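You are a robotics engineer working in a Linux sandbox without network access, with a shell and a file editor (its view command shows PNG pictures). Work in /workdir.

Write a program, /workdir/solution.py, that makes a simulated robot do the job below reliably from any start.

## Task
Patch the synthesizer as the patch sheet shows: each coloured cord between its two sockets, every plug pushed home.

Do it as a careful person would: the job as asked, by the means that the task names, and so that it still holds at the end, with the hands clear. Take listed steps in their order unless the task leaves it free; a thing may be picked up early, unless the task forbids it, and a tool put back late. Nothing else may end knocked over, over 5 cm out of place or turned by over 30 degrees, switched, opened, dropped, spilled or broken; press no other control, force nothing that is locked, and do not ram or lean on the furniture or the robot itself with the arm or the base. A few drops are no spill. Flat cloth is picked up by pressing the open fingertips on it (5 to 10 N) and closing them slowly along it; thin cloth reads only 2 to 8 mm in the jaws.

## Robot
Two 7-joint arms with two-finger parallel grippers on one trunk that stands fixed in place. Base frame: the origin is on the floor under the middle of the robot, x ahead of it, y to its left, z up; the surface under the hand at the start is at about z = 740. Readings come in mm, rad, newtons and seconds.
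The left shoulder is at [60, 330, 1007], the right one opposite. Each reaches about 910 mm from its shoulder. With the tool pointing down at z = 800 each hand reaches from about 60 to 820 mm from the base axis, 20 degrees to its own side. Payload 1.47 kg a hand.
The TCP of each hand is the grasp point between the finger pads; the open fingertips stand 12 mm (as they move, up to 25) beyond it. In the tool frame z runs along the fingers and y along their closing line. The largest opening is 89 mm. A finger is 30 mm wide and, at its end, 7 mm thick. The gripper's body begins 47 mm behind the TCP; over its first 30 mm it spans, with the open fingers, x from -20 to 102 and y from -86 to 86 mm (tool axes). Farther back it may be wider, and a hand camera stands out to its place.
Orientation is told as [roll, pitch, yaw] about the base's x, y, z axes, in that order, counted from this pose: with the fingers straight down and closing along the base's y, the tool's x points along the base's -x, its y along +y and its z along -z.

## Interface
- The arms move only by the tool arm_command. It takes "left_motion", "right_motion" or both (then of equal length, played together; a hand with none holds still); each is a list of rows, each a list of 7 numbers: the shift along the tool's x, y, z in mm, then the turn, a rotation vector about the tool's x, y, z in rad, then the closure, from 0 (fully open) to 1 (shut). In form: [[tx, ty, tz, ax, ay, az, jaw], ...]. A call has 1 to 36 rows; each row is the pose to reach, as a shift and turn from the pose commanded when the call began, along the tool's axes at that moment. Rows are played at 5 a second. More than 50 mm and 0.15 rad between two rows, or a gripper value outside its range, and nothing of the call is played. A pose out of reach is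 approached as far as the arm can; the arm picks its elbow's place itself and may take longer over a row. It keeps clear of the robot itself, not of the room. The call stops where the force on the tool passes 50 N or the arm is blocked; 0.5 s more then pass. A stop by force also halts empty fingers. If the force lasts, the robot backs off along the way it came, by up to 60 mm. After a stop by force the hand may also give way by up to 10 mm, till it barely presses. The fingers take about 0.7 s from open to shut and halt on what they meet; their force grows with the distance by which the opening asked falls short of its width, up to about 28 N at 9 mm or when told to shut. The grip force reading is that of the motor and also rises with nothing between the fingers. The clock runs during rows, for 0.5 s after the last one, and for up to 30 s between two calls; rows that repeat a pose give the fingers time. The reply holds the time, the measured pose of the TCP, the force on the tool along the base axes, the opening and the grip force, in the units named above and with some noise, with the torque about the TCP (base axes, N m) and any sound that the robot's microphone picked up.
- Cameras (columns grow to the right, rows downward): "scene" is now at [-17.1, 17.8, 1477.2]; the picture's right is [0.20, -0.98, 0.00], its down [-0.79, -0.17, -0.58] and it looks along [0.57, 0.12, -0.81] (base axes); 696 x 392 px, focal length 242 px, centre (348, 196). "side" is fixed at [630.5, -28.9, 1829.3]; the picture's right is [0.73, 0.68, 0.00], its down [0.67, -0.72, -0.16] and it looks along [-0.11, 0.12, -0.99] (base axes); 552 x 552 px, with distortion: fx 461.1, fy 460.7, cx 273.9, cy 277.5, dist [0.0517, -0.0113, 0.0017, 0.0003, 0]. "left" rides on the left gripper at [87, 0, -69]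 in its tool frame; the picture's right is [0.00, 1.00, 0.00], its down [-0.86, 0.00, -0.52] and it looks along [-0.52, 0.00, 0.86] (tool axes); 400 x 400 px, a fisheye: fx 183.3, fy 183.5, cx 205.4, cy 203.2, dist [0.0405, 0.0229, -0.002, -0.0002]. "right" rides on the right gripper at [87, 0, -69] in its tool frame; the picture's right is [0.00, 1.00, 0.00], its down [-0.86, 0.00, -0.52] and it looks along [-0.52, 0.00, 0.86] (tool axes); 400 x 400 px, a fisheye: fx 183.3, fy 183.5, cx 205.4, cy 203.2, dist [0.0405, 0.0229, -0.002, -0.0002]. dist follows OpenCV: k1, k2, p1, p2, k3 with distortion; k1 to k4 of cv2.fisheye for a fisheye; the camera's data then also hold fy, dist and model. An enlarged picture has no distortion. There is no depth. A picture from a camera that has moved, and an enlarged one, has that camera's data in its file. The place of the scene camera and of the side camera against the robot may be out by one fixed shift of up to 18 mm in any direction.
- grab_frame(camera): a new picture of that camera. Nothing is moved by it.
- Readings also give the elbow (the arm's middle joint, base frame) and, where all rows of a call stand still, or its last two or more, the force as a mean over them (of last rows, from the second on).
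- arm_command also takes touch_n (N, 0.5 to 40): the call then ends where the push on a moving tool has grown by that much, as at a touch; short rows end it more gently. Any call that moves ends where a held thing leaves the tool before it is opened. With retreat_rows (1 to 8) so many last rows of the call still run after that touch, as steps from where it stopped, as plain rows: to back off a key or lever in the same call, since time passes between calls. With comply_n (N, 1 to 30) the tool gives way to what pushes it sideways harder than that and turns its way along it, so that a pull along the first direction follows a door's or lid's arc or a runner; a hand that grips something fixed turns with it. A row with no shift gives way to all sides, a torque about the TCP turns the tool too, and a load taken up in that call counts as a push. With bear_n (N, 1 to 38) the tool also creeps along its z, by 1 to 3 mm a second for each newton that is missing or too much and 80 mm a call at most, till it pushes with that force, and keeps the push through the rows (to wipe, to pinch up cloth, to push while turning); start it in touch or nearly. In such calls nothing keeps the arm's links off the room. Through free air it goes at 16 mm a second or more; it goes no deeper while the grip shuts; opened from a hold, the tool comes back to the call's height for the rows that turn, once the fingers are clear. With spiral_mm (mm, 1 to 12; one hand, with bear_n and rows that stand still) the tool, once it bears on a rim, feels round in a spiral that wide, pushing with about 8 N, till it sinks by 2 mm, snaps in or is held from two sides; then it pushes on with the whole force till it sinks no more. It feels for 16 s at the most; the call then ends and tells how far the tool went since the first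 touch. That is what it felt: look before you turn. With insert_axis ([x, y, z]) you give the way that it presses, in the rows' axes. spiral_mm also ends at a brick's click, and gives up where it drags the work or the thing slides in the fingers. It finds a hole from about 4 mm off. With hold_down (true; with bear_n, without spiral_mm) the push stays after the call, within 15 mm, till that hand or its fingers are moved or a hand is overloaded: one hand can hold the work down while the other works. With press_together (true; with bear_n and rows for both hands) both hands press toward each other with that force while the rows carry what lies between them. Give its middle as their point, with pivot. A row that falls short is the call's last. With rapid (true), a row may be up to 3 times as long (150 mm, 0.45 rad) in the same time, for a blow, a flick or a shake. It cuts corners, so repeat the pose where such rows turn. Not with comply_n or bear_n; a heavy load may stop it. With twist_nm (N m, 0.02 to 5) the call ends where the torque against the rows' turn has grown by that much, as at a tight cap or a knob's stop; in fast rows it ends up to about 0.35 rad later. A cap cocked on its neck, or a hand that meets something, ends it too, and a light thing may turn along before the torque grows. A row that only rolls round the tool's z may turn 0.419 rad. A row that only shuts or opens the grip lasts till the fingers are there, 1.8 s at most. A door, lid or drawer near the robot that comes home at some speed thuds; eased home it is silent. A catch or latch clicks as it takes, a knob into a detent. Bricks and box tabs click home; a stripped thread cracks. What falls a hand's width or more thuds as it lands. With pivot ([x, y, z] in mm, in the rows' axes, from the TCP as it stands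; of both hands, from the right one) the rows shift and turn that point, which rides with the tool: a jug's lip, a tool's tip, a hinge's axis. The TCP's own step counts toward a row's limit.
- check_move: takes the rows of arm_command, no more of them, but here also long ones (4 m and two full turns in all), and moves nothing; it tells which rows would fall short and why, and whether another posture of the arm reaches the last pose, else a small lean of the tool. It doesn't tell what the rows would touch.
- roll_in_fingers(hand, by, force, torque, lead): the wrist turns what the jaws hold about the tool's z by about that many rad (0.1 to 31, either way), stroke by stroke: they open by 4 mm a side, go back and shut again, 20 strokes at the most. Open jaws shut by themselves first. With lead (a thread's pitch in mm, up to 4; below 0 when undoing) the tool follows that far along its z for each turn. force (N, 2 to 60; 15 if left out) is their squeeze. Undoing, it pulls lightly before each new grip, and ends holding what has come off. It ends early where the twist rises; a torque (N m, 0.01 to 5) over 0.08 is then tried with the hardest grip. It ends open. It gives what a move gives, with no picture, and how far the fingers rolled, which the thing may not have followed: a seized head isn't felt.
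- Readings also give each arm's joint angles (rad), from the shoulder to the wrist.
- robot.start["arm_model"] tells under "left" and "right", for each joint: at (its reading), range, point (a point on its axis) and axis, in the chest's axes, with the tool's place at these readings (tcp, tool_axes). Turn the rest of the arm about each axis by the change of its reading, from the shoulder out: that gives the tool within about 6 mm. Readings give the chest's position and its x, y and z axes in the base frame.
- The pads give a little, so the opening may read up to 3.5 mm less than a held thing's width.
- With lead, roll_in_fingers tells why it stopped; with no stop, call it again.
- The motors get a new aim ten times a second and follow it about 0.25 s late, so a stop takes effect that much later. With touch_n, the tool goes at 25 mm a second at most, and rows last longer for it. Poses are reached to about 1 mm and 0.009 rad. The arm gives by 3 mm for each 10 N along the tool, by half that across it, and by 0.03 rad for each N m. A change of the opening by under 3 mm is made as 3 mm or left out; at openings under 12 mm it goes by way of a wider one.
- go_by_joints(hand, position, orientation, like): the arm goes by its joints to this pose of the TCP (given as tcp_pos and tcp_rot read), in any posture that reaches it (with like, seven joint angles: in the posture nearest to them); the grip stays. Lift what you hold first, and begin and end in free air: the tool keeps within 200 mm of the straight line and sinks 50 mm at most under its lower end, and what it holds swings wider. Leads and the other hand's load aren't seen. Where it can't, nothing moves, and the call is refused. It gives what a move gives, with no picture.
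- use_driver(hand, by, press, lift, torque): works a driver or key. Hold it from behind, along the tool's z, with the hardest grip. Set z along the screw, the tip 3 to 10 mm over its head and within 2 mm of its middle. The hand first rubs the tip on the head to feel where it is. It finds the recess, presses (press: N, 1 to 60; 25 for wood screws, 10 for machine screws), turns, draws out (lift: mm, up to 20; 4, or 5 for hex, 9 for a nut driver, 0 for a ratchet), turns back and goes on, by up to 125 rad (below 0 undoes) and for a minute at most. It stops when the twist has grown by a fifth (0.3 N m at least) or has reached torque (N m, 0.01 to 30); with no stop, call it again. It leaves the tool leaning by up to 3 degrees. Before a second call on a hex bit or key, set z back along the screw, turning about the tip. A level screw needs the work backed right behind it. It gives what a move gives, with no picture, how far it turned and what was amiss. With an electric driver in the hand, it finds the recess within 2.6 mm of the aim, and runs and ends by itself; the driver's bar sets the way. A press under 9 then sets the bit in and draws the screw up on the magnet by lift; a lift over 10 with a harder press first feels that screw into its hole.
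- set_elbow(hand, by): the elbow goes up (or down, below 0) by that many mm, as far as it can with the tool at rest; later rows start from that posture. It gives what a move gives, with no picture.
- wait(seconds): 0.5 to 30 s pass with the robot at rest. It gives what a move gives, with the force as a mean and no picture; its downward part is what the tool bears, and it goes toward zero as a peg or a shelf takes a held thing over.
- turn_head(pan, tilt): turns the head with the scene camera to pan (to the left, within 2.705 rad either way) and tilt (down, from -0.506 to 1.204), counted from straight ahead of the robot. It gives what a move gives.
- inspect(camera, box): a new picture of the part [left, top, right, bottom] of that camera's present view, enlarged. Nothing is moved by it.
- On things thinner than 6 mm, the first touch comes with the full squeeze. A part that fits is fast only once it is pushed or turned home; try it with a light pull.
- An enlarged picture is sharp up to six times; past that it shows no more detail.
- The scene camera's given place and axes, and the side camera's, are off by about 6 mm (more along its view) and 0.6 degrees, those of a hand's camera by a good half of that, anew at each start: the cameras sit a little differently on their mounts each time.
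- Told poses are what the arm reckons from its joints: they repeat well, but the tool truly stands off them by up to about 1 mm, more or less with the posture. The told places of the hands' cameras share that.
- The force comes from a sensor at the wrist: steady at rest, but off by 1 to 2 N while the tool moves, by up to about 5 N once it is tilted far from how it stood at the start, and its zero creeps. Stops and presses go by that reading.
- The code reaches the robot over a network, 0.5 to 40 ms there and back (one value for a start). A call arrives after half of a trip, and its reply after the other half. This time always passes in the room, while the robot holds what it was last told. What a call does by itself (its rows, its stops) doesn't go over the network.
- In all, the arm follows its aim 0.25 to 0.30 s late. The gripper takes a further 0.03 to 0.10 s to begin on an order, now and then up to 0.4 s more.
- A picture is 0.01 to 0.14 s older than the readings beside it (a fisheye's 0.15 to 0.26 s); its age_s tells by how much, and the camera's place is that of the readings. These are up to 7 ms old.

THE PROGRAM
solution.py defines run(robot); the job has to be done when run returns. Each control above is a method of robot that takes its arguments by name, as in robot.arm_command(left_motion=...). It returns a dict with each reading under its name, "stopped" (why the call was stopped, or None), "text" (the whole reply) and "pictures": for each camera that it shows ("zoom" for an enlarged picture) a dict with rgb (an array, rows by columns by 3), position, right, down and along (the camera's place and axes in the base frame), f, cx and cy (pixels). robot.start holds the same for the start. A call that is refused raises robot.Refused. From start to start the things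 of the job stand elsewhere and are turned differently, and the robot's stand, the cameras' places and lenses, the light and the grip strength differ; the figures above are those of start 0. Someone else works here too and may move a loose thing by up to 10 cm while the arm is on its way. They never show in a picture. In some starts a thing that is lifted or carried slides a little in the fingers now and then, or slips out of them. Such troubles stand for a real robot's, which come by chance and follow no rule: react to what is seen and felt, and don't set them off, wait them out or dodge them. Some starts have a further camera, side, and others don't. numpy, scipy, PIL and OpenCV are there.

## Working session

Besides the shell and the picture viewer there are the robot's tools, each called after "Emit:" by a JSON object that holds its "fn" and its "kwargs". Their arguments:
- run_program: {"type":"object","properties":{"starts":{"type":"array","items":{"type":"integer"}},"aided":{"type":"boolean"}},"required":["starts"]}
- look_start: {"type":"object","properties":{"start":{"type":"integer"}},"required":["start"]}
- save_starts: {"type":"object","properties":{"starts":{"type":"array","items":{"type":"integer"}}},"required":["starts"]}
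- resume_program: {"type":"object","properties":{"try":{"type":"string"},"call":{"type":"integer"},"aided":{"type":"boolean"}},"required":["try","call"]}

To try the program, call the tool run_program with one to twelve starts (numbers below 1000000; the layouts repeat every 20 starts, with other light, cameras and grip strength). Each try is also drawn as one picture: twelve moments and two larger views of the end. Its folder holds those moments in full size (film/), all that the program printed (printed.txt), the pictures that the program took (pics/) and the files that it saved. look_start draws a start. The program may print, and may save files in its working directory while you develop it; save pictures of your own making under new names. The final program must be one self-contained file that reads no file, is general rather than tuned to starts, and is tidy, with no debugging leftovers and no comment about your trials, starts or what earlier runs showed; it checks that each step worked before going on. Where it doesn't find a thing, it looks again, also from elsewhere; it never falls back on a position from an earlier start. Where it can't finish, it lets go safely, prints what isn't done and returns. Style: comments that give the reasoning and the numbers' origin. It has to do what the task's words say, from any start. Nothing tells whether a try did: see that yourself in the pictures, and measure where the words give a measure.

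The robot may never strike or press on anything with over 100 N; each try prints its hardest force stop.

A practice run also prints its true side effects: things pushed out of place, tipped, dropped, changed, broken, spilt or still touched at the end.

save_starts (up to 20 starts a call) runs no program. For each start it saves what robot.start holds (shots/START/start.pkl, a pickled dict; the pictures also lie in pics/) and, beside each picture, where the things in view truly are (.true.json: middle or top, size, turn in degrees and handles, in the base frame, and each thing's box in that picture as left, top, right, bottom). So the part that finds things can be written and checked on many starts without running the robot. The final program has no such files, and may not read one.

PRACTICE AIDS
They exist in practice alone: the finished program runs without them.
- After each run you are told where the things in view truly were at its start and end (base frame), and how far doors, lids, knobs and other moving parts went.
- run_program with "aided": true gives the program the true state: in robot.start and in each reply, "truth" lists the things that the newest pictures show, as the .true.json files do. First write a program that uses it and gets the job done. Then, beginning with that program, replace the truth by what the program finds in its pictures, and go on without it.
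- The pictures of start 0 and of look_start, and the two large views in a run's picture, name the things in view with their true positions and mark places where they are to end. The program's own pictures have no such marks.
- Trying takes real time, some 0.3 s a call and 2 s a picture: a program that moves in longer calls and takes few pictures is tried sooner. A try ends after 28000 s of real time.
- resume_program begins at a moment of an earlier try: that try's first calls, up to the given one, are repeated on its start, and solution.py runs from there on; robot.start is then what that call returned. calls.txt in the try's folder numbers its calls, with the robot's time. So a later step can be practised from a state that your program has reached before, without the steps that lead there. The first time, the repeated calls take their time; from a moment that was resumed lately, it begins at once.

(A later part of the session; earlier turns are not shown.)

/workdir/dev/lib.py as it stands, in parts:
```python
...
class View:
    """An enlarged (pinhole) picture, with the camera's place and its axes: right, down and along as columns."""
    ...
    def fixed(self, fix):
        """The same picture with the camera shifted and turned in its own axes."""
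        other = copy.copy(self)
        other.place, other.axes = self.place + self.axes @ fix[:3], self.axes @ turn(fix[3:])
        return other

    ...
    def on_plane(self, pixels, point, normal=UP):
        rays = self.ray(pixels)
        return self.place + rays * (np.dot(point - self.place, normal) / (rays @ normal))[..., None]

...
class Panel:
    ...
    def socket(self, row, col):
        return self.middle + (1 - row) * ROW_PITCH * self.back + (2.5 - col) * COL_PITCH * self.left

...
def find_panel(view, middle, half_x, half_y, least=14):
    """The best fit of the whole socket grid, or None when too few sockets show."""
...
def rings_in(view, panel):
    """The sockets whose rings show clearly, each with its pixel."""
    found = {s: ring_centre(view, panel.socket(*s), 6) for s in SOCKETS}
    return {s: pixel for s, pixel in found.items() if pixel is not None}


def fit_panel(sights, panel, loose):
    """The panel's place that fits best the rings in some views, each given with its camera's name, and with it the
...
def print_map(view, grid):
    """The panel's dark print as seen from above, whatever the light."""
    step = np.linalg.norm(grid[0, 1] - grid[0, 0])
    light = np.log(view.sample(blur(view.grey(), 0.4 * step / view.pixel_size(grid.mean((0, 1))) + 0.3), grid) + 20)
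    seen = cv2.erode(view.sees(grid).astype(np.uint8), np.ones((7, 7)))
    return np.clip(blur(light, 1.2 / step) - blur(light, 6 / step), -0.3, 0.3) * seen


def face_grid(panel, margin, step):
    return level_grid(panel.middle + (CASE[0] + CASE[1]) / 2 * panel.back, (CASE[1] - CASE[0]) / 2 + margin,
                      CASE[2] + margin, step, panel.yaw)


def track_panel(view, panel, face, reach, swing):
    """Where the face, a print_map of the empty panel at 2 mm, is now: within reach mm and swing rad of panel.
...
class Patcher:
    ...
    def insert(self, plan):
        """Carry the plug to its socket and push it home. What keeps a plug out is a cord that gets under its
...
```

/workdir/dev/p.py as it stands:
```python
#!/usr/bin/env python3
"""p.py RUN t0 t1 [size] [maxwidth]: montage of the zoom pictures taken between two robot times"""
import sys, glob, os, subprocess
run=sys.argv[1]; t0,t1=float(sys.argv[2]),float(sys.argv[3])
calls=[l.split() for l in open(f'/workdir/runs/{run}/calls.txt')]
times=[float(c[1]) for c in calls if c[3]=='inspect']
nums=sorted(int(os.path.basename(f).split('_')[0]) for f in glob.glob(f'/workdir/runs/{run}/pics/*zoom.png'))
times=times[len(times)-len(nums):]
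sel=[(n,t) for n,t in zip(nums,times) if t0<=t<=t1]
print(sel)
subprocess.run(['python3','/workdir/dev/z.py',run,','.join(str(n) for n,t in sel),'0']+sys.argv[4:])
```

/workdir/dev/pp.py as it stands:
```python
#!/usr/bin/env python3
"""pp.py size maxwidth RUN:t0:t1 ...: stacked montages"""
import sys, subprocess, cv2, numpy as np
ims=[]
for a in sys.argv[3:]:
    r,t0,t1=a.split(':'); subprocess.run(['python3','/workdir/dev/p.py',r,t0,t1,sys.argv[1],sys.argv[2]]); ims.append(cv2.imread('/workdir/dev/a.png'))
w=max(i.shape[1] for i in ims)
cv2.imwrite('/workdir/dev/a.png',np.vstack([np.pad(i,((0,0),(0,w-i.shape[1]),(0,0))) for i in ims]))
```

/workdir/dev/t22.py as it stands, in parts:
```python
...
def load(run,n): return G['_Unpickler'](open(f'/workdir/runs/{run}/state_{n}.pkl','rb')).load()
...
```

```bash
cd /workdir; python3 dev/pp.py 420 1700 054_start139:0:29; head -1 runs/043_start119/log.txt | cut -c1-300; head -1 runs/043_start99/log.txt | cut -c1-300; cat src/10_view.py; cat dev/t22.py
```

```text
[(6, 8.1), (7, 8.3), (10, 12.1), (14, 15.7), (19, 22.6), (23, 26.3)]
  26.3 panel [ 683.37 -146.78  790.  ] 0.3 [18, 18, 18, 18, 18] {'scene': [6.616, 7.331, -6.884, 0.007, 0.0, -0.01], 'left': [0.209, -0.999, -6.508, -0.004, 0.011, -0.012], 'right': [0.131, -0.562, 0.866, -0.006, 0.001, -0.011]}
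  26.6 panel [ 683.48 -147.41  790.  ] 0.28 [18, 18, 18, 18, 16] {'scene': [-0.588, 9.578, -3.484, -0.004, -0.006, 0.001], 'left': [0.501, -3.583, -0.616, 0.003, 0.006, 0.001], 'right': [-0.147, -0.576, -3.833, -0.002, -0.001, 0.011]}
# ---------------------------------------------------------------------------------------------------- pictures

class View:
    """An enlarged (pinhole) picture, with the camera's place and its axes: right, down and along as columns."""

    def __init__(self, picture, place, camera_axes):
        self.picture, self.place, self.axes = picture, place, camera_axes
        self.rgb = np.asarray(picture["rgb"], np.float32)
        self.f = float(picture["f"])
        self.centre = np.array([picture["cx"], picture["cy"]], float)
        self.maps = {}

    def fixed(self, fix):
        """The same picture with the camera shifted and turned in its own axes."""
        other = copy.copy(self)
        other.place, other.axes = self.place + self.axes @ fix[:3], self.axes @ turn(fix[3:])
        return other

    def project(self, points):
        local = (np.asarray(points, float) - self.place) @ self.axes
        return self.centre + self.f * local[..., :2] / np.maximum(local[..., 2:], 1e-3)

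    def ray(self, pixels):
        flat = (np.asarray(pixels, float) - self.centre) / self.f
        return unit(np.concatenate([flat, np.ones_like(flat[..., :1])], -1) @ self.axes.T)

    def on_plane(self, pixels, point, normal=UP):
        rays = self.ray(pixels)
        return self.place + rays * (np.dot(point - self.place, normal) / (rays @ normal))[..., None]

    def pixel_size(self, point):
        return float(np.dot(point - self.place, self.axes[:, 2])) / self.f

    def sees(self, points, margin=0):
        uv = self.project(points)
        return ((uv >= margin) & (uv <= np.array(self.rgb.shape[1::-1]) - 1 - margin)).all(-1)

    def sample(self, image, points):
        """Values of a map of this picture's size where the points (rows by columns by 3) show; 0 outside it."""
        uv = np.clip(self.project(points), -9, 9999).astype(np.float32)
        return cv2.remap(image, uv[..., 0], uv[..., 1], cv2.INTER_LINEAR)

    def grey(self):
        return self.rgb.mean(2)


def level_grid(middle, half_x, half_y, step=1.0, yaw=0.0):
    """Points of a level patch; its rows run along the heading yaw and its columns to the left of that."""
    x, y = np.meshgrid(np.arange(-half_x, half_x + step / 2, step), np.arange(-half_y, half_y + step / 2, step),
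                       indexing="ij")
    return middle + x[..., None] * heading(yaw) + y[..., None] * heading(yaw + np.pi / 2)


def corners(middle, half_x, half_y):
    return middle + np.column_stack(choices((-half_x, half_x), (-half_y, half_y), (0,)))


def blur(image, sigma):
    return cv2.GaussianBlur(image, (0, 0), sigma)


def annulus(inner, outer):
    """A kernel that takes the mean between two radii."""
    n = int(np.ceil(outer))
    r = np.hypot(*np.mgrid[-n:n + 1, -n:n + 1])
    kernel = np.clip(outer + 0.5 - r, 0, 1) * np.clip(r - inner + 0.5, 0, 1)
    return (kernel / kernel.sum()).astype(np.float32)


import sys,glob,re,time,numpy as np
G={'__name__':'sol'}; exec(open('/workdir/dev/lib.py').read()+open('/workdir/dev/dbg.py').read(),G); globals().update({k:v for k,v in G.items() if not k.startswith('__')})
G['log']=lambda *a:None
def load(run,n): return G['_Unpickler'](open(f'/workdir/runs/{run}/state_{n}.pkl','rb')).load()
if __name__=='__main__':
  for run,n,c,xy,az in (('030_start26',570,'green',(565,-423),-123),('030_start29',None,'green',(547,-370),-132)):
    if n is None:
        n=[int(l.split()[-1]) for l in open(f'/workdir/runs/{run}/log.txt') if '---- call' in l and float(l.split()[0])<1015][-1]
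    p=load(run,n); R=p.room; P=p.planner
    fast=p.fast_socket(c); so=p.open_sockets(c)[0]; anchor=R.anchor(fast); way=azimuth(R.panel.socket(*fast)-R.panel.socket(*so))
    print(run,'anchor',anchor.round(),'socket',R.panel.socket(*so).round(),'reach L',P.reach('left',R.panel.socket(*so)).round(),'way',np.degrees(way).round())
    def best(q):
        out=[]
        for hand in HANDS:
            if P.reach(hand,q.at(PINCH))<800:
                for pick in P.picks(hand,q,True):
                    pl=P.transfer(pick,q,so,anchor,way)
                    out.append('%s%+d pick %.0f -> %s'%(hand[0],pick.facing,pick.cost,pl and '%.0f tw%.0f m%s'%(pl.cost,np.degrees(pl.twist),pl.meeting.place.round())))
        return out
    print(best(Plug(c,np.array([*xy,747.]),heading(np.radians(az)),1)))
    for a in range(-100,-200,-15):
        w=np.radians(a); q=Plug(c,anchor*[1,1,0]+200*heading(w)+747*UP,heading(w),1)
        print(a,q.middle.round(),R.panel.outside(q.middle).round(),best(q))
    print('landing',np.degrees(P.landing(fast,so,c)[0])-360,P.landing(fast,so,c)[1])
```

View /workdir/dev/a.png

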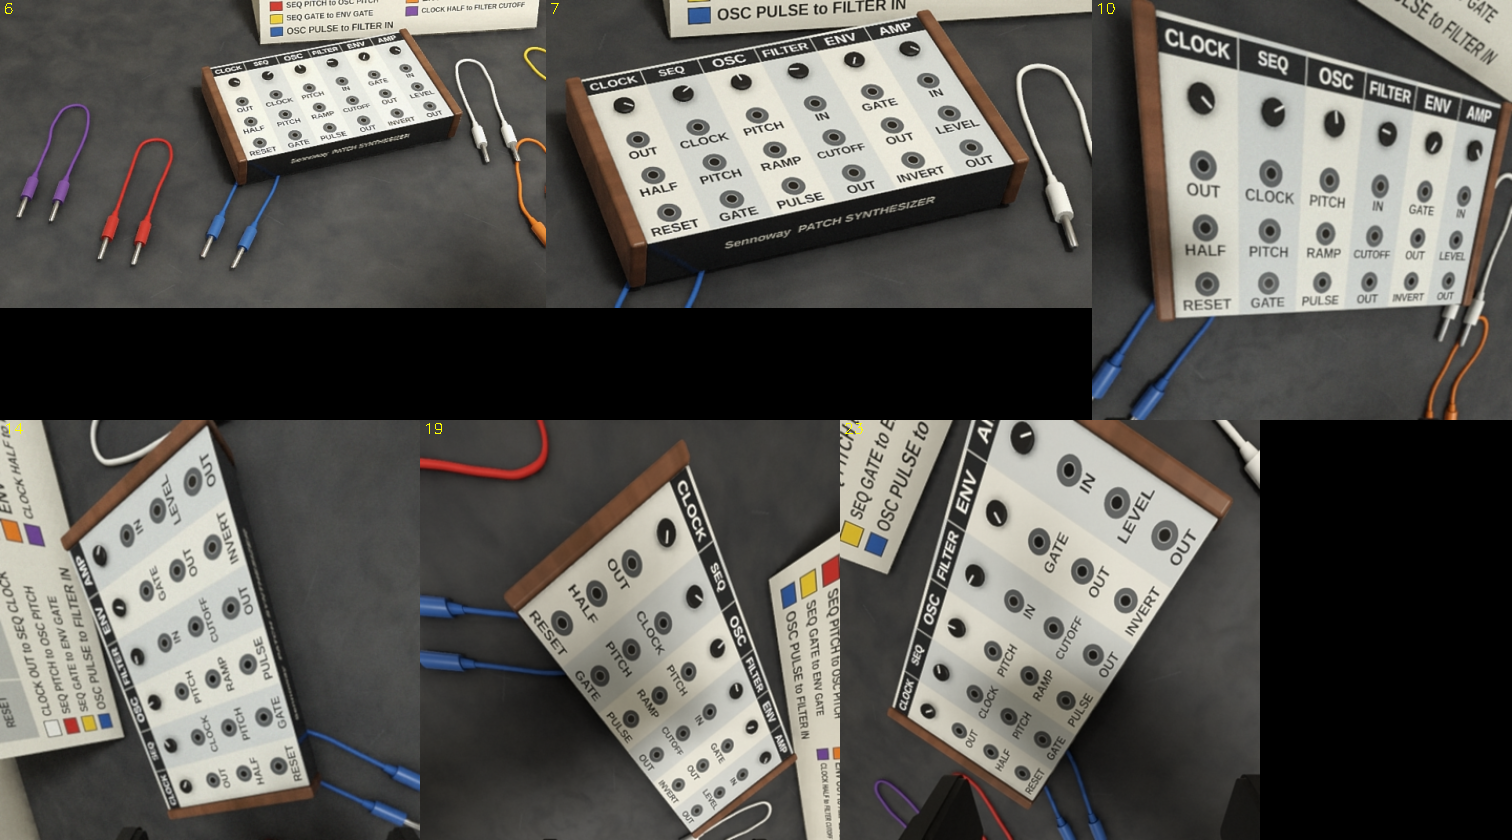

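```bash
cd /workdir; cat > dev/t50.py <<'E'
import sys,glob,json,cv2,numpy as np
sys.path.insert(0,'/workdir/dev')
from t22 import *
def views(run):
    out=[]
    for f in sorted(glob.glob(f'/workdir/runs/{run}/pics/*_zoom.json'))[:9]:
        j=json.load(open(f)); 
        try: j['rgb']=cv2.imread(f[:-5]+'.png')[...,::-1]
        except Exception: return None
        out.append(View(j,np.array(j['position']),np.column_stack([j['right'],j['down'],j['along']])))
    return out
if __name__=='__main__':
  for run in sys.argv[1:]:
    V=views(run)
    if not V: continue
    m=np.array([620,-40,790.]); panel=find_panel(V[0],m,220,286)
    if not panel: print(run,'no panel'); continue
    panel=find_panel(V[1],panel.middle,110,160) or panel
    face=print_map(V[1],face_grid(panel,0,2.0)); out=[]
    for v in V[2:]:
        if v.place[2]>1300: break
        seen,match=track_panel(v,panel,face,120,0.3); near,m2=track_panel(v,panel,face,30,0.1)
        out.append('(%.0f,%.0f|%.2f|%d  near %.0f,%.0f|%.2f|%d)'%(*(seen.middle-panel.middle)[:2],match,len(rings_in(v,seen)),*(near.middle-panel.middle)[:2],m2,len(rings_in(v,near))))
    print(run,*out)
E
python3 dev/t50.py $(ls runs | grep '^054\|^045\|^043')
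```

```text
043_start119 (-3,-5|0.81|18  near -3,-5|0.81|18) (4,-5|0.88|18  near 4,-5|0.88|18) (6,-7|0.61|18  near 6,-7|0.61|18) (4,-7|0.71|18  near 4,-7|0.71|18)
043_start60 (-10,6|0.35|12  near -10,6|0.35|12) (-0,10|0.44|18  near -0,10|0.44|18) (-8,6|0.87|18  near -8,6|0.87|18) (2,12|0.77|18  near 2,12|0.77|18)
043_start61 (-1,-20|0.79|18  near -1,-20|0.79|18) (-1,-18|0.81|18  near -1,-18|0.81|18) (-7,-17|0.79|18  near -7,-17|0.79|18) (5,-15|0.81|18  near 5,-15|0.81|18)
043_start62 (16,1|0.48|18  near 16,1|0.48|18) (10,-2|0.75|18  near 10,-2|0.75|18) (8,6|0.74|18  near 8,6|0.74|18) (16,5|0.58|18  near 16,5|0.58|18)
043_start64 (-16,-1|0.82|18  near -16,-1|0.82|18) (-11,-4|0.79|18  near -11,-4|0.79|18) (-16,-13|0.78|18  near -16,-13|0.78|18) (-20,0|0.78|18  near -20,0|0.78|18)
043_start65 (-14,4|0.88|18  near -14,4|0.88|18) (-18,6|0.92|18  near -18,6|0.92|18) (-14,8|0.77|18  near -14,8|0.77|18) (-14,4|0.85|18  near -14,4|0.85|18)
043_start66 (8,-17|0.84|18  near 8,-17|0.84|18) (2,-22|0.84|18  near 2,-22|0.84|18) (4,-18|0.87|18  near 4,-18|0.87|18) (4,-16|0.78|18  near 4,-16|0.78|18)
043_start67 (1,-6|0.86|18  near 1,-6|0.86|18) (4,-9|0.80|18  near 4,-9|0.80|18) (-2,-11|0.58|18  near -2,-11|0.58|18) (-4,-13|0.49|18  near -4,-13|0.49|18)
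043_start68 (22,2|0.39|18  near 22,2|0.39|18) (24,-2|0.40|18  near 24,-2|0.40|18) (26,3|0.36|18  near 26,3|0.37|18) (24,-1|0.43|18  near 24,-1|0.43|18)
043_start69 (19,6|0.62|18  near 19,6|0.62|18) (20,14|0.76|18  near 20,14|0.76|18) (19,6|0.47|15  near 19,6|0.47|15) (13,5|0.41|15  near 13,5|0.41|15)
043_start78 (1,12|0.88|18  near 1,12|0.88|18) (-5,15|0.82|18  near -5,15|0.82|18) (-1,12|0.69|18  near -1,12|0.69|18) (-5,11|0.60|18  near -5,11|0.60|18)
043_start99 (-27,9|0.78|18  near -27,9|0.78|18) (-18,13|0.82|18  near -18,13|0.82|18) (-22,4|0.58|18  near -22,4|0.58|18) (-24,10|0.60|16  near -24,10|0.60|16)
045_start80 (-16,-16|0.68|18  near -16,-16|0.68|18) (-16,-18|0.77|18  near -16,-18|0.77|18) (-12,-18|0.72|18  near -12,-18|0.72|18) (-18,-20|0.61|18  near -18,-20|0.61|18)
045_start81 (-0,2|0.79|18  near -0,2|0.79|18) (-4,1|0.81|18  near -4,1|0.81|18) (-3,4|0.85|18  near -3,4|0.85|18) (-2,2|0.80|18  near -2,2|0.80|18)
045_start82 (-16,-9|0.68|18  near -16,-9|0.68|18) (-12,-4|0.75|18  near -12,-4|0.75|18) (-22,-5|0.35|17  near -22,-5|0.35|17) (-9,-11|0.49|18  near -9,-11|0.49|18)
045_start83 (-14,12|0.83|18  near -14,12|0.83|18) (-17,10|0.86|18  near -17,10|0.86|18) (-16,12|0.96|18  near -16,12|0.96|18) (-14,16|0.91|18  near -14,16|0.91|18)
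045_start84 (25,-2|0.77|18  near 25,-2|0.77|18) (22,-8|0.75|18  near 22,-8|0.75|18) (18,1|0.45|18  near 18,1|0.45|18) (28,1|0.35|18  near 28,1|0.35|18)
045_start85 (14,-4|0.62|18  near 14,-4|0.62|18) (18,-3|0.46|18  near 18,-3|0.46|18) (12,-8|0.66|18  near 12,-8|0.66|18) (10,-2|0.62|18  near 10,-2|0.62|18)
045_start86 (17,-10|0.81|18  near 17,-10|0.81|18) (20,-20|0.61|18  near 20,-20|0.61|18) (19,-12|0.37|18  near 19,-12|0.37|18) (18,-16|0.31|18  near 18,-16|0.31|18)
045_start87 (-10,0|0.48|18  near -10,0|0.48|18) (-9,-6|0.48|18  near -9,-6|0.48|18) (-4,-1|0.81|18  near -4,-1|0.81|18) (-6,-3|0.76|18  near -6,-3|0.76|18)
045_start88 (-7,-10|0.69|18  near -7,-10|0.69|18) (-4,-8|0.70|18  near -4,-8|0.70|18) (-8,-12|0.71|18  near -8,-12|0.71|18) (-2,-8|0.72|18  near -2,-8|0.72|18)
045_start89 (4,3|0.41|18  near 4,3|0.41|18) (6,3|0.40|18  near 6,3|0.40|18) (10,1|0.77|18  near 10,1|0.77|18) (10,3|0.73|18  near 10,3|0.73|18)
045_start90 (-15,-7|0.71|18  near -15,-7|0.71|18) (-10,-3|0.73|18  near -10,-3|0.73|18) (-14,-5|0.79|18  near -14,-5|0.79|18) (-10,-3|0.76|18  near -10,-3|0.76|18)
045_start91 (-13,-1|0.62|18  near -13,-1|0.62|18) (-9,-10|0.55|18  near -9,-10|0.55|18) (-17,-10|0.66|18  near -17,-10|0.66|18) (-15,-2|0.53|18  near -15,-2|0.53|18)
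054_start104 (-0,2|0.81|18  near -0,2|0.81|18) (0,0|0.78|18  near 0,0|0.78|18) (0,-2|0.70|18  near 0,-2|0.70|18) (-4,-3|0.76|18  near -4,-3|0.76|18)
054_start105 (-10,-6|0.88|18  near -10,-6|0.88|18) (-12,-2|0.92|18  near -12,-2|0.92|18) (-10,-4|0.67|18  near -10,-4|0.67|18) (-10,-4|0.66|18  near -10,-4|0.66|18)
054_start108 (10,2|0.54|18  near 10,2|0.54|18) (8,10|0.66|18  near 8,10|0.66|18) (6,8|0.76|18  near 6,8|0.76|18) (8,10|0.68|18  near 8,10|0.68|18)
054_start109 (-1,8|0.64|18  near -1,8|0.64|18) (4,-0|0.45|18  near 4,-0|0.45|18) (-6,3|0.70|18  near -6,3|0.70|18) (-3,6|0.64|18  near -3,6|0.64|18)
054_start139 (4,22|0.29|15  near 18,-26|0.29|17) (17,-24|0.28|17  near 17,-24|0.28|17) (17,-14|0.42|18  near 17,-14|0.42|18) (14,-25|0.33|18  near 14,-25|0.33|18)
054_start72 (20,1|0.42|18  near 20,1|0.42|18) (10,-1|0.62|18  near 10,-1|0.62|18) (14,3|0.76|18  near 14,3|0.76|18) (12,3|0.75|18  near 12,3|0.75|18)
054_start73 (4,16|0.80|18  near 4,16|0.80|18) (2,14|0.78|18  near 2,14|0.78|18) (4,14|0.71|18  near 4,14|0.71|18) (4,10|0.76|18  near 4,10|0.76|18)
054_start74 (-14,2|0.74|18  near -14,2|0.74|18) (-12,-0|0.76|18  near -12,-0|0.76|18) (-16,-0|0.76|18  near -16,-0|0.76|18) (-12,1|0.80|18  near -12,1|0.80|18)
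054_start75 (3,13|0.39|18  near 3,13|0.39|18) (2,11|0.40|18  near 2,11|0.40|18) (5,15|0.39|18  near 5,15|0.39|18) (-1,12|0.48|17  near -1,12|0.48|17)
054_start76 (4,3|0.83|18  near 4,3|0.83|18) (7,7|0.82|18  near 7,7|0.82|18) (9,6|0.85|18  near 9,6|0.85|18) (4,3|0.82|18  near 4,3|0.82|18)
054_start97 (13,-0|0.84|18  near 13,-0|0.84|18) (21,5|0.71|18  near 21,5|0.71|18) (13,-0|0.76|18  near 13,-0|0.76|18) (13,-0|0.79|18  near 13,-0|0.79|18)
054_start98 (-3,10|0.84|18  near -3,10|0.84|18) (-5,12|0.87|18  near -5,12|0.87|18) (1,12|0.81|18  near 1,12|0.81|18) (-7,13|0.90|18  near -7,13|0.90|18)
```

```bash
cd /workdir; cat > dev/t51.py <<'E'
import sys,time
sys.path.insert(0,'/workdir/dev')
from t50 import *
loose={"scene": (12, 0.01), "left": (4, 0.006), "right": (4, 0.006)}
for run in sys.argv[1:]:
    V=views(run)
    m=np.array([620,-40,790.]); panel=find_panel(V[0],m,220,286)
    panel=find_panel(V[1],panel.middle,110,160) or panel
    sights=[('scene',V[1],rings_in(V[1],panel))]; out=[]
    for name,v in zip(('left','left','right','right'),V[2:]):
        seen=find_panel(v,panel.middle,110,160)
        if not seen: out.append('NONE'); continue
        r=rings_in(v,seen); sights.append((name,v,r))
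        out.append('(%.0f,%.0f|%d)'%(*(seen.middle-panel.middle)[:2],len(r)))
    p,fix=fit_panel(sights,panel,loose)
    res=[np.median(np.linalg.norm((v.fixed(fix[n]).on_plane(list(r.values()),p.middle)-[p.socket(*s) for s in r])[:,:2],axis=1)) for n,v,r in sights]
    print(run,*out,np.round(res,2),'%.1f'%max(np.abs(fix[n]/np.repeat(loose[n],3)).max() for n in loose))
E
python3 dev/t51.py $(ls runs | grep '^054\|^045\|^043')
```

```text
043_start119 (-2,-5|18) (4,-5|18) (3,-6|18) (3,-7|18) [0.05 0.15 0.15 0.16 0.18] 1.9
043_start60 (-5,10|18) (2,9|18) (-7,7|18) (1,12|18) [0.05 0.17 0.12 0.18 0.16] 2.5
043_start61 (-1,-20|18) (0,-19|18) (-6,-16|18) (5,-15|18) [0.04 0.11 0.06 0.06 0.06] 1.5
043_start62 (15,-2|18) (11,-1|18) (9,6|18) (16,5|18) [0.06 0.32 0.32 0.29 0.32] 3.1
043_start64 (-16,-1|18) (-11,-5|18) (-15,-12|18) (-20,0|18) [0.05 0.18 0.18 0.18 0.15] 2.2
043_start65 (-15,3|18) (-17,6|18) (-15,8|18) (-15,3|18) [0.06 0.12 0.07 0.1  0.13] 2.5
043_start66 (8,-17|18) (2,-22|18) (3,-18|18) (3,-17|18) [0.05 0.21 0.32 0.24 0.23] 1.3
043_start67 (0,-6|18) (3,-10|18) (0,-10|18) (-1,-11|18) [0.05 0.23 0.22 0.19 0.18] 2.0
043_start68 (19,-1|18) (23,1|18) (22,1|18) (22,-1|18) [0.06 0.3  0.39 0.31 0.36] 1.1
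043_start69 (17,6|18) (19,14|18) NONE NONE [0.05 0.06 0.06] 1.2
043_start78 (1,13|18) (-3,14|18) (1,12|18) (-4,10|18) [0.06 0.15 0.08 0.11 0.11] 1.9
043_start99 (-26,9|18) (-18,13|18) (-21,5|18) (-22,9|16) [0.06 0.17 0.16 0.17 0.17] 1.5
045_start80 (-17,-15|18) (-15,-18|18) (-11,-17|18) (-16,-20|18) [0.06 0.13 0.12 0.12 0.11] 4.4
045_start81 (-1,1|18) (-5,2|18) (-2,4|18) (-2,3|18) [0.06 0.2  0.16 0.17 0.17] 0.9
045_start82 (-15,-9|18) (-11,-5|18) NONE (-8,-7|18) [0.05 0.06 0.06 0.06] 2.2
045_start83 (-13,11|18) (-15,10|18) (-17,13|18) (-14,16|18) [0.05 0.09 0.11 0.09 0.1 ] 1.3
045_start84 (25,0|18) (22,-7|18) (17,1|18) (25,3|18) [0.05 0.23 0.3  0.25 0.22] 2.5
045_start85 (12,-4|18) (15,-3|18) (11,-8|18) (10,-1|18) [0.05 0.26 0.26 0.19 0.38] 3.4
045_start86 (17,-11|18) (19,-20|18) (15,-16|18) (15,-15|18) [0.06 0.31 0.45 0.31 0.31] 1.7
045_start87 (-6,2|18) (-7,-6|18) (-5,0|18) (-4,-4|18) [0.06 0.17 0.2  0.15 0.26] 4.3
045_start88 (-5,-9|18) (-4,-9|18) (-7,-10|18) (-2,-8|18) [0.05 0.11 0.12 0.12 0.12] 1.1
045_start89 (7,0|18) (9,6|18) (10,1|18) (11,2|18) [0.05 0.22 0.26 0.26 0.23] 2.2
045_start90 (-14,-7|18) (-9,-4|18) (-14,-6|18) (-9,-3|18) [0.05 0.44 0.44 0.41 0.47] 2.0
045_start91 (-14,0|18) (-9,-9|18) (-16,-10|18) (-16,-1|18) [0.06 0.12 0.11 0.08 0.11] 3.3
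054_start104 (0,1|18) (0,-1|18) (1,-1|18) (-3,-2|18) [0.05 0.06 0.08 0.06 0.06] 1.3
054_start105 (-9,-6|18) (-11,-1|18) (-9,-4|18) (-9,-4|18) [0.04 0.1  0.1  0.05 0.07] 1.8
054_start108 (9,2|18) (8,9|18) (6,8|18) (8,11|18) [0.06 0.24 0.32 0.2  0.28] 4.7
054_start109 (0,9|18) (3,2|18) (-5,3|18) (-3,8|18) [0.06 0.32 0.23 0.28 0.32] 3.5
054_start139 (13,-24|18) (12,-21|18) (15,-15|18) (15,-21|18) [0.05 0.38 0.43 0.38 0.41] 2.8
054_start72 (19,-1|18) (10,-2|18) (14,3|18) (13,3|18) [0.04 0.5  0.49 0.46 0.46] 2.1
054_start73 (4,16|18) (3,13|18) (4,14|18) (2,9|18) [0.05 0.25 0.19 0.19 0.18] 1.9
054_start74 (-14,2|18) (-12,-2|18) (-16,1|18) (-11,1|18) [0.05 0.1  0.1  0.08 0.1 ] 1.3
054_start75 (0,13|18) (-1,13|18) (0,13|18) (-3,13|17) [0.05 0.4  0.42 0.37 0.4 ] 2.1
054_start76 (4,2|18) (7,7|18) (9,5|18) (3,2|18) [0.05 0.35 0.37 0.32 0.36] 4.1
054_start97 (12,-1|18) (20,5|18) (14,-1|18) (13,-1|18) [0.06 0.22 0.12 0.24 0.21] 5.1
054_start98 (-3,10|18) (-6,13|18) (0,12|18) (-7,13|18) [0.05 0.59 0.63 0.64 0.75] 1.3
```

```bash
cd /workdir; grep -v "nudge\|brush\|stop left 2\|stop right 2" runs/054_start74/log.txt | awk '$1>250' | grep -n "orange\|TROUBLE\|AGAIN\|UNPLUG\|sound\| in \|call\|shove\|pull" | cut -c1-170 | head -120
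```

```text
1: 257.8 pull 31.97 -0.19 -3.7
2: 257.8 in 32.15 [ 0.5 -0.1 -3.9] None
3: 270.7 ---- call 144
6: 270.7 PLAN orange (1, 4) right c32.6 f1
9: 286.8 down stopped in row 7  [-0.34  0.09  0.2 ] [ 0.  -0.2  0.3]
20: 374.2 pull 30.94 0.09 -1.7
21: 374.2 in 30.85 [ 0.5 -0.7 -2.1] None
22: 385.6 ---- call 199
25: 385.6 PLAN orange (1, 4) left c31.9 f1
27: 392.8 PLAN orange (1, 4) left c17.3 f-1
30: 407.2 down stopped in row 7  [-0.43  0.01 -0.4 ] [-0.3  0.1 -0.1]
39: 448.7 feel 0 0 stopped in row 10 9.71 [0.4 1.3 0.7]
40: 472.5 shove 7.6 25.68 20.8 [ 2.4 -0.6 -0.1]
43: 498.0 AGAIN
44: 510.5 sound [-0.65 -0.27 -0.67]
46: 555.9 feel 0 0 stopped in row 7  -0.37 [-0.2  0.1  0.2]
47: 567.9 feel -3.5 0 stopped in row 5  -0.56 [0.  0.3 0.3]
48: 580.0 feel 3.5 0 stopped in row 5  -0.16 [0.1 0.5 0.2]
49: 592.0 feel 0 3 stopped in row 5  -0.26 [0.1 0.2 0.3]
50: 604.1 feel 0 -3 stopped in row 5  -0.26 [0.1 0.6 0.1]
51: 616.4 feel -7 0 stopped in row 5  -0.16 [-0.1  0.6  0.1]
52: 629.0 feel 7 0 stopped in row 5  1.04 [0.5 1.1 0.4]
53: 639.7 AGAIN
56: 662.1 sound [-0.47 -0.44 -0.35]
58: 707.5 feel 0 0 stopped in row 7  -0.26 [-0.1  0.4  0.1]
59: 719.5 feel -3.5 0 stopped in row 5  -0.28 [ 0.2  0.  -0.3]
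60: 731.7 feel 3.5 0 stopped in row 5  -0.24 [-0.3  0.1 -0.1]
61: 743.7 feel 0 3 stopped in row 5  -0.08 [-0.3  0.6  0.1]
62: 755.8 feel 0 -3 stopped in row 5  -0.05 [ 0.2  0.4 -0.3]
63: 768.1 feel -7 0 stopped in row 5  0.14 [-0.3  0.1 -0.1]
64: 780.9 feel 7 0 stopped in row 6  1.14 [ 0.6  1.  -0.2]
65: 792.5 AGAIN
68: 815.5 sound [-0.15 -0.27 -0.16]
70: 861.0 feel 0 0 stopped in row 7  -0.16 [-0.1  0.3 -0.2]
71: 873.0 feel -3.5 0 stopped in row 5  -0.15 [-0.1  0.3  0.5]
72: 885.0 feel 3.5 0 stopped in row 4  0.13 [ 0.1  0.3 -0.3]
73: 897.0 feel 0 3 stopped in row 5  0.04 [-0.1  0.2 -0.1]
74: 909.2 feel 0 -3 stopped in row 5  0.44 [0.  0.5 0. ]
75: 921.3 feel -7 0 stopped in row 5  0.35 [0.1 0.4 0.1]
76: 934.1 feel 7 0 stopped in row 6  1.41 [-0.1  1.5 -0.1]
77: 944.5 AGAIN
80: 967.7 sound [0.36 0.24 0.14]
82:1013.4 feel 0 0 stopped in row 7  0.36 [0.1 0.3 0. ]
83:1025.3 feel -3.5 0 stopped in row 4  0.46 [0.  0.3 0. ]
84:1037.3 feel 3.5 0 stopped in row 4  0.45 [-0.2  0.1  0.4]
85:1049.3 feel 0 3 stopped in row 5  0.52 [-0.1  0.2  0.1]
86:1061.5 feel 0 -3 stopped in row 5  0.55 [-0.1  0.1  0. ]
87:1073.7 feel -7 0 stopped in row 5  0.63 [-0.1  0.3 -0.2]
88:1086.3 feel 7 0 stopped in row 5  0.82 [-0.1  0.3 -0.4]
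89:1099.1 AGAIN
92:1122.4 sound [0.75 0.55 0.34]
94:1168.6 feel 0 0 stopped in row 7  0.53 [0.2 0.1 0. ]
95:1180.7 feel -3.5 0 stopped in row 5  0.64 [0.3 0.1 0.3]
96:1192.9 feel 3.5 0 stopped in row 5  0.76 [-0.1  0.4  0.2]
97:1204.8 feel 0 3 stopped in row 4  0.76 [-0.1  0.1  0.2]
98:1216.9 feel 0 -3 stopped in row 5  0.74 [ 0.3  0.  -0.1]
99:1229.1 feel -7 0 stopped in row 5  0.83 [-0.5  0.3  0.3]
100:1241.8 feel 7 0 stopped in row 6  1.72 [ 0.3  0.9 -0.3]
101:1252.3 AGAIN
104:1275.5 sound [0.73 0.66 0.76]
106:1321.4 feel 0 0 stopped in row 7  0.74 [0.3 0.3 0.2]
107:1333.3 feel -3.5 0 stopped in row 5  0.94 [-0.2  0.4 -0.1]
108:1345.5 feel 3.5 0 stopped in row 5  0.84 [ 0.2  0.2 -0.3]
109:1357.5 feel 0 3 stopped in row 5  0.84 [0.  0.2 0. ]
110:1369.7 feel 0 -3 stopped in row 5  1.14 [ 0.3  0.5 -0.2]
111:1381.8 feel -7 0 stopped in row 4  1.14 [ 0.  -0.2 -0.1]
112:1394.5 feel 7 0 stopped in row 5  1.24 [ 0.1 -0.1  0. ]
113:1403.8 AGAIN
114:1416.2 TROUBLE the orange plug did not go home
115:1437.8 ---- call 996
118:1437.8 UNPLUG orange (1, 5) {}
122:1520.9 ---- call 1023
128:1535.3 down stopped in row 7  [-0.2  -0.03 -0.07] [ 0.2 -0.1 -0.9]
139:1621.7 pull 30.69 0.1 -1.9
140:1621.7 in 30.59 [ 0.4  0.5 -1.7] None
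141:1633.4 ---- call 1078
147:1645.4 down stopped in row 7  [0.08 0.39 0.2 ] [0.2 0.1 0.2]
158:1708.2 pull 30.1 -0.0 -2.0
159:1708.2 in 30.11 [ 1.4 -0.4 -3.1] None
160:1718.5 ---- call 1124
163:1718.5 PLAN orange (1, 4) left c45.4 f1
166:1736.3 down stopped in row 7  [-0.25  0.6  -0.1 ] [ 0.4  0.2 -0.7]
175:1798.4 feel 0 0 stopped in row 8  2.53 [ 0.3 -0.3 -0.3]
177:1819.6 pull 30.62 0.09 -2.1
178:1819.6 in 30.53 [ 1.2  0.3 -2.5] None
179:1829.7 ---- call 1178
182:1829.7 UNPLUG orange (1, 4) {}
185:1908.9 ---- call 1204
188:1908.9 PLAN orange (1, 5) left c41.6 f1
191:1923.4 down stopped in row 7  [ 0.17 -0.64 -0.2 ] [ 0.   0.1 -0.7]
200:1998.8 feel 0 0 stopped in row 7  1.45 [ 0.5 -0.1  0.3]
202:2024.2 pull 29.76 -0.19 -2.2
203:2024.2 in 29.95 [ 1.3  0.6 -2.2] None
206:2043.3 ---- call 1267
209:2043.3 PLAN orange (1, 4) left c59.3 f1
212:2058.8 down stopped in row 7  [-0.02  0.4  -0.12] [-0.5 -0.5 -1.4]
214:2072.2 TROUBLE the left hand holds 0.0 mm, not the orange plug's 6.4
215:2072.2 ---- call 1281
218:2072.2 PLAN orange (1, 4) left c73.7 f1
221:2089.4 down stopped in row 7  [ 0.53  0.15 -0.25] [-0.4  0.  -1.7]
223:2102.6 TROUBLE the left hand holds 0.0 mm, not the orange plug's 6.4
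224:2102.6 ---- call 1295
227:2102.6 UNPLUG orange (1, 5) {}
230:2176.1 ---- call 1321
236:2199.0 down stopped in row 7  [0.73 0.13 3.5 ] [-0.1  0.4 -0.2]
237:2202.0 down stopped in row 7  [0.37 0.25 3.7 ] [-0.1  0.3 -0.3]
238:2205.0 down stopped in row 7  [-0.1  0.2  3.6] [-0.1  0.3 -0.2]
241:2215.0 down stopped in row 7  [0.03 0.23 3.5 ] [-0.2  0.4 -0.5]
252:2314.2 pull 8.2 0.09 -1.5
253:2314.2 in 29.38 [ 1.1  0.2 -1.9] None
254:2325.9 ---- call 1390
260:2338.4 down stopped in row 7  [ 0.55 -0.27 -0.27] [ 0.3  0.7 -0.5]
271:2402.2 pull 29.74 0.05 -3.5
272:2402.2 in 29.69 [-1.2 -0.8 -3.7] None
273:2416.0 ---- call 1441
276:2416.0 PLAN orange (1, 5) right c50.2 f1
279:2435.3 down stopped in row 7  [0.92 0.03 0.35] [ 0.1 -0.7 -0.3]
281:2450.1 TROUBLE the right hand holds 0.0 mm, not the orange plug's 6.4
282:2450.1 ---- call 1459
285:2450.1 PLAN orange (1, 5) left c60.1 f1
```

```bash
cd /workdir; awk '$1>385 && $1<720' runs/054_start74/log.txt | awk '$1<560 || $2!="nudge"' | cut -c1-190; python3 dev/pp.py 400 1700 054_start74:385:860
```

```text
 385.6 ---- call 199
 385.6 track 0.74 0.0
 385.6 scan o(398,-63,-159|0.74)
 385.6 PLAN orange (1, 4) left c31.9 f1
 392.8 examine [396.11 -62.21 748.25] [-0.91 -0.4  -0.13] 0.98 moved [-2.36  0.87  1.25] None
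 392.8 PLAN orange (1, 4) left c17.3 f-1
 402.5 examine [396.7  -60.99 747.09] [-0.91 -0.39 -0.14] 0.98 moved [ 0.59  1.22 -1.16] None
 402.5 plan (1, 4) c7.9 [ 0.  0. -1.] [413.49 -96.82 860.  ] 180.0 3.59 0.0 60.0 120.0 tw -1.65
 407.2 down stopped in row 7  [-0.43  0.01 -0.4 ] [-0.3  0.1 -0.1]
 408.1 pinch 6.4 [-0.3  0.2 -0.4]
 414.7 offered 6.4 [-1.4 -1.4 -2.5] [ 0.27  0.68  0.3   2.49 -0.7  -1.09 -2.73]
 419.8 offer seen [0.28 0.57 0.37] [0.02 0.04 1.  ] 0.99 None
 423.0 grip 13.6 [0.  0.1 0.8] [-1.3 -1.3 -2.7]
 440.6 hover 13.6 [ 0.1  0.3 -0.3] [ 0.55  0.43 -0.09  1.44  0.04  1.26 -0.59]
 440.6 track 0.76 0.0
 444.1 ring None
 445.5 aligned [ 0.3  0.3 -0.2] None
 448.7 feel 0 0 stopped in row 10 9.71 [0.4 1.3 0.7]
 449.8   nudge 4.0 11.22 [-1.6  0.1  4.8]
 451.0   nudge 4.0 13.61 [-0.9  0.9  5.7]
 452.2   nudge 4.0 17.81 [-1.  -0.3  7. ]
 453.3   nudge 4.0 18.61 [-2.6 -0.6 11.5]
 454.5   nudge 4.0 19.31 [-3.3 -1.2 15.4]
 455.7   nudge 3.96 22.41 [-3.  -1.3 16.2]
 456.8   nudge 3.48 25.1 [-1.   0.2 16.8]
 458.0   nudge 3.12 26.0 [-0.7 -1.  18.8]
 459.2   nudge 1.92 26.2 [-1.7 -0.6 21.3]
 460.3   nudge 0.42 26.3 [-1.9 -0.7 21.6]
 461.5   nudge 0.24 26.29 [ 0.1 -0.1 20.9]
 462.7   nudge 0.66 26.29 [-0.9 -0.9 22.5]
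 464.0   nudge -7.0 26.29 [ 5.4  2.6 10.9]
 465.4   nudge -5.45 26.29 [5.  3.5 4.5]
 472.5 shove 7.6 25.68 20.8 [ 2.4 -0.6 -0.1]
 473.6   nudge 4.0 25.68 [-1.  -3.1  6. ]
 474.8   nudge 4.0 25.72 [-1.2 -1.6 10.7]
 476.0   nudge 4.0 25.71 [-4.2 -3.3 16.8]
 477.1   nudge 4.0 25.76 [-3.4 -2.8 21.1]
 478.3   nudge 1.74 25.84 [-1.9 -1.5 21.2]
 479.4   nudge 1.68 26.02 [-2.8 -0.9 23.6]
 480.6   nudge 0.24 26.09 [-1.1 -0.6 23.2]
 482.0   nudge -7.0 26.1 [ 5.   2.7 11.9]
 483.3   nudge -5.95 26.16 [5.5 3.1 4.3]
 488.7 regrip 13.6 0.4
 489.8   nudge -4 26.16 [ 2.9  1.2 -6. ]
 491.0   nudge -4 26.08 [  3.7   1.2 -11.3]
 492.2   nudge -4 26.01 [  4.8   2.2 -16.9]
 493.3   nudge -4 20.56 [ -2.8  -1.3 -15.8]
 494.5 stop right None [589.5 -49.7 852.8] [ 4.38  4.55 14.  ] [-3.2  1.4 -1.1]   [ 0.53  0.52 -0.05  1.67  0.04  0.92 -0.58]
 494.5   nudge -4 2.43 [-3.5  1.1 -0.9]
 495.7   nudge -4 -0.18 [0.7 1.4 2.6]
 496.8   nudge -4 -1.24 [-0.1  0.5 -0.3]
 498.0   nudge -4 -5.14 [-0.2  0.3 -0.5]
 498.0 AGAIN
 501.3 stop right 2 [580.6 -45.  856.1] [0.39 0.08 8.66] [0.3 0.2 0.3]  row 9 (right hand): the force on the tool changed by as much as was a
 505.4 stop right 2 [575.8 -61.2 855.7] [-0.13 -0.33  8.26] [0.  0.3 0.5]  row 9 (right hand): the force on the tool changed by as much as was a
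 509.5 stop right 2 [591.5 -66.7 856.1] [ 0.12 -0.45  8.66] [0.  0.6 0.2]  row 10 (right hand): the force on the tool changed by as much as was 
 510.5 sound [-0.65 -0.27 -0.67]
 514.5 brush 120.0 None 19.85 [ 0.3  0.1 -0.2]
 519.5 brush -105.0 None 20.15 [ 0.   0.9 -0.6]
 524.8 brush 30.0 None 20.57 [ 0.1  0.  -0.4]
 529.9 brush 165.0 None 19.93 [ 0.3  0.6 -0.2]
 535.1 brush -60.0 None 20.06 [-0.3  0.5  1.2]
 539.9 brush 75.0 None 20.17 [ 0.3  0.1 -0.4]
 545.0 brush -150.0 None 19.36 [-0.2  1.1 -0.4]
 549.9 brush -15.0 None 20.89 [ 0.  -0.1  0. ]
 554.0 aligned [ 0.1  0.4 -0.1] None
 555.9 feel 0 0 stopped in row 7  -0.37 [-0.2  0.1  0.2]
 557.0   nudge 4.0 -0.36 [-2.6 -1.3  6.4]
 558.2   nudge 0.96 -0.37 [-1.6 -0.4  7.2]
 559.4   nudge 0.48 -0.39 [0.1 0.  6.3]
 567.9 feel -3.5 0 stopped in row 5  -0.56 [0.  0.3 0.3]
 580.0 feel 3.5 0 stopped in row 5  -0.16 [0.1 0.5 0.2]
 592.0 feel 0 3 stopped in row 5  -0.26 [0.1 0.2 0.3]
 604.1 feel 0 -3 stopped in row 5  -0.26 [0.1 0.6 0.1]
 616.4 feel -7 0 stopped in row 5  -0.16 [-0.1  0.6  0.1]
 629.0 feel 7 0 stopped in row 5  1.04 [0.5 1.1 0.4]
 639.7 AGAIN
 646.1 track 0.78 0.0
 649.6 ring [-0.23  0.47  0.  ]
 653.1 stop right 2 [581.5 -45.4 855.9] [ 1.08 -0.14  8.46] [0.1 0.1 0.3]  row 10 (right hand): the force on the tool changed by as much as was 
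 657.1 stop right 2 [576.7 -60.8 855.9] [0.57 0.24 8.46] [-0.4  0.6  0.4]  row 9 (right hand): the force on the tool changed by as much as was a
 661.3 stop right 2 [592.2 -66.3 855.8] [0.62 0.13 8.36] [0.2 0.  0.4]  row 10 (right hand): the force on the tool changed by as much as was 
 662.1 sound [-0.47 -0.44 -0.35]
 666.1 brush 120.0 None 19.35 [ 0.2  0.3 -0.3]
 671.0 brush -105.0 None 20.01 [-0.1  0.7 -0.5]
 675.9 brush 30.0 None 20.15 [ 0.1  0.1 -0.4]
 680.7 brush 165.0 None 19.52 [ 0.2  0.9 -0.5]
 686.0 brush -60.0 None 19.85 [-0.4  0.1 -0.3]
 690.9 brush 75.0 None 20.36 [ 0.   0.1 -0.3]
 696.1 brush -150.0 None 19.55 [-0.3  1.  -0.2]
 701.5 brush -15.0 None 20.16 [-0.2  0.2 -0.4]
 705.7 aligned [ 0.1  0.4 -0.4] None
 707.5 feel 0 0 stopped in row 7  -0.26 [-0.1  0.4  0.1]
 719.5 feel -3.5 0 stopped in row 5  -0.28 [ 0.2  0.  -0.3]
[(233, 385.6), (234, 386.3), (237, 391.4), (239, 392.8), (242, 401.1), (244, 402.5), (252, 419.9), (261, 440.6), (262, 441.2), (264, 444.1), (299, 485.1), (354, 552.6), (431, 646.1), (432, 646.7), (434, 649.6), (479, 704.3), (556, 799.0), (557, 799.6), (559, 802.9), (604, 857.8)]
```

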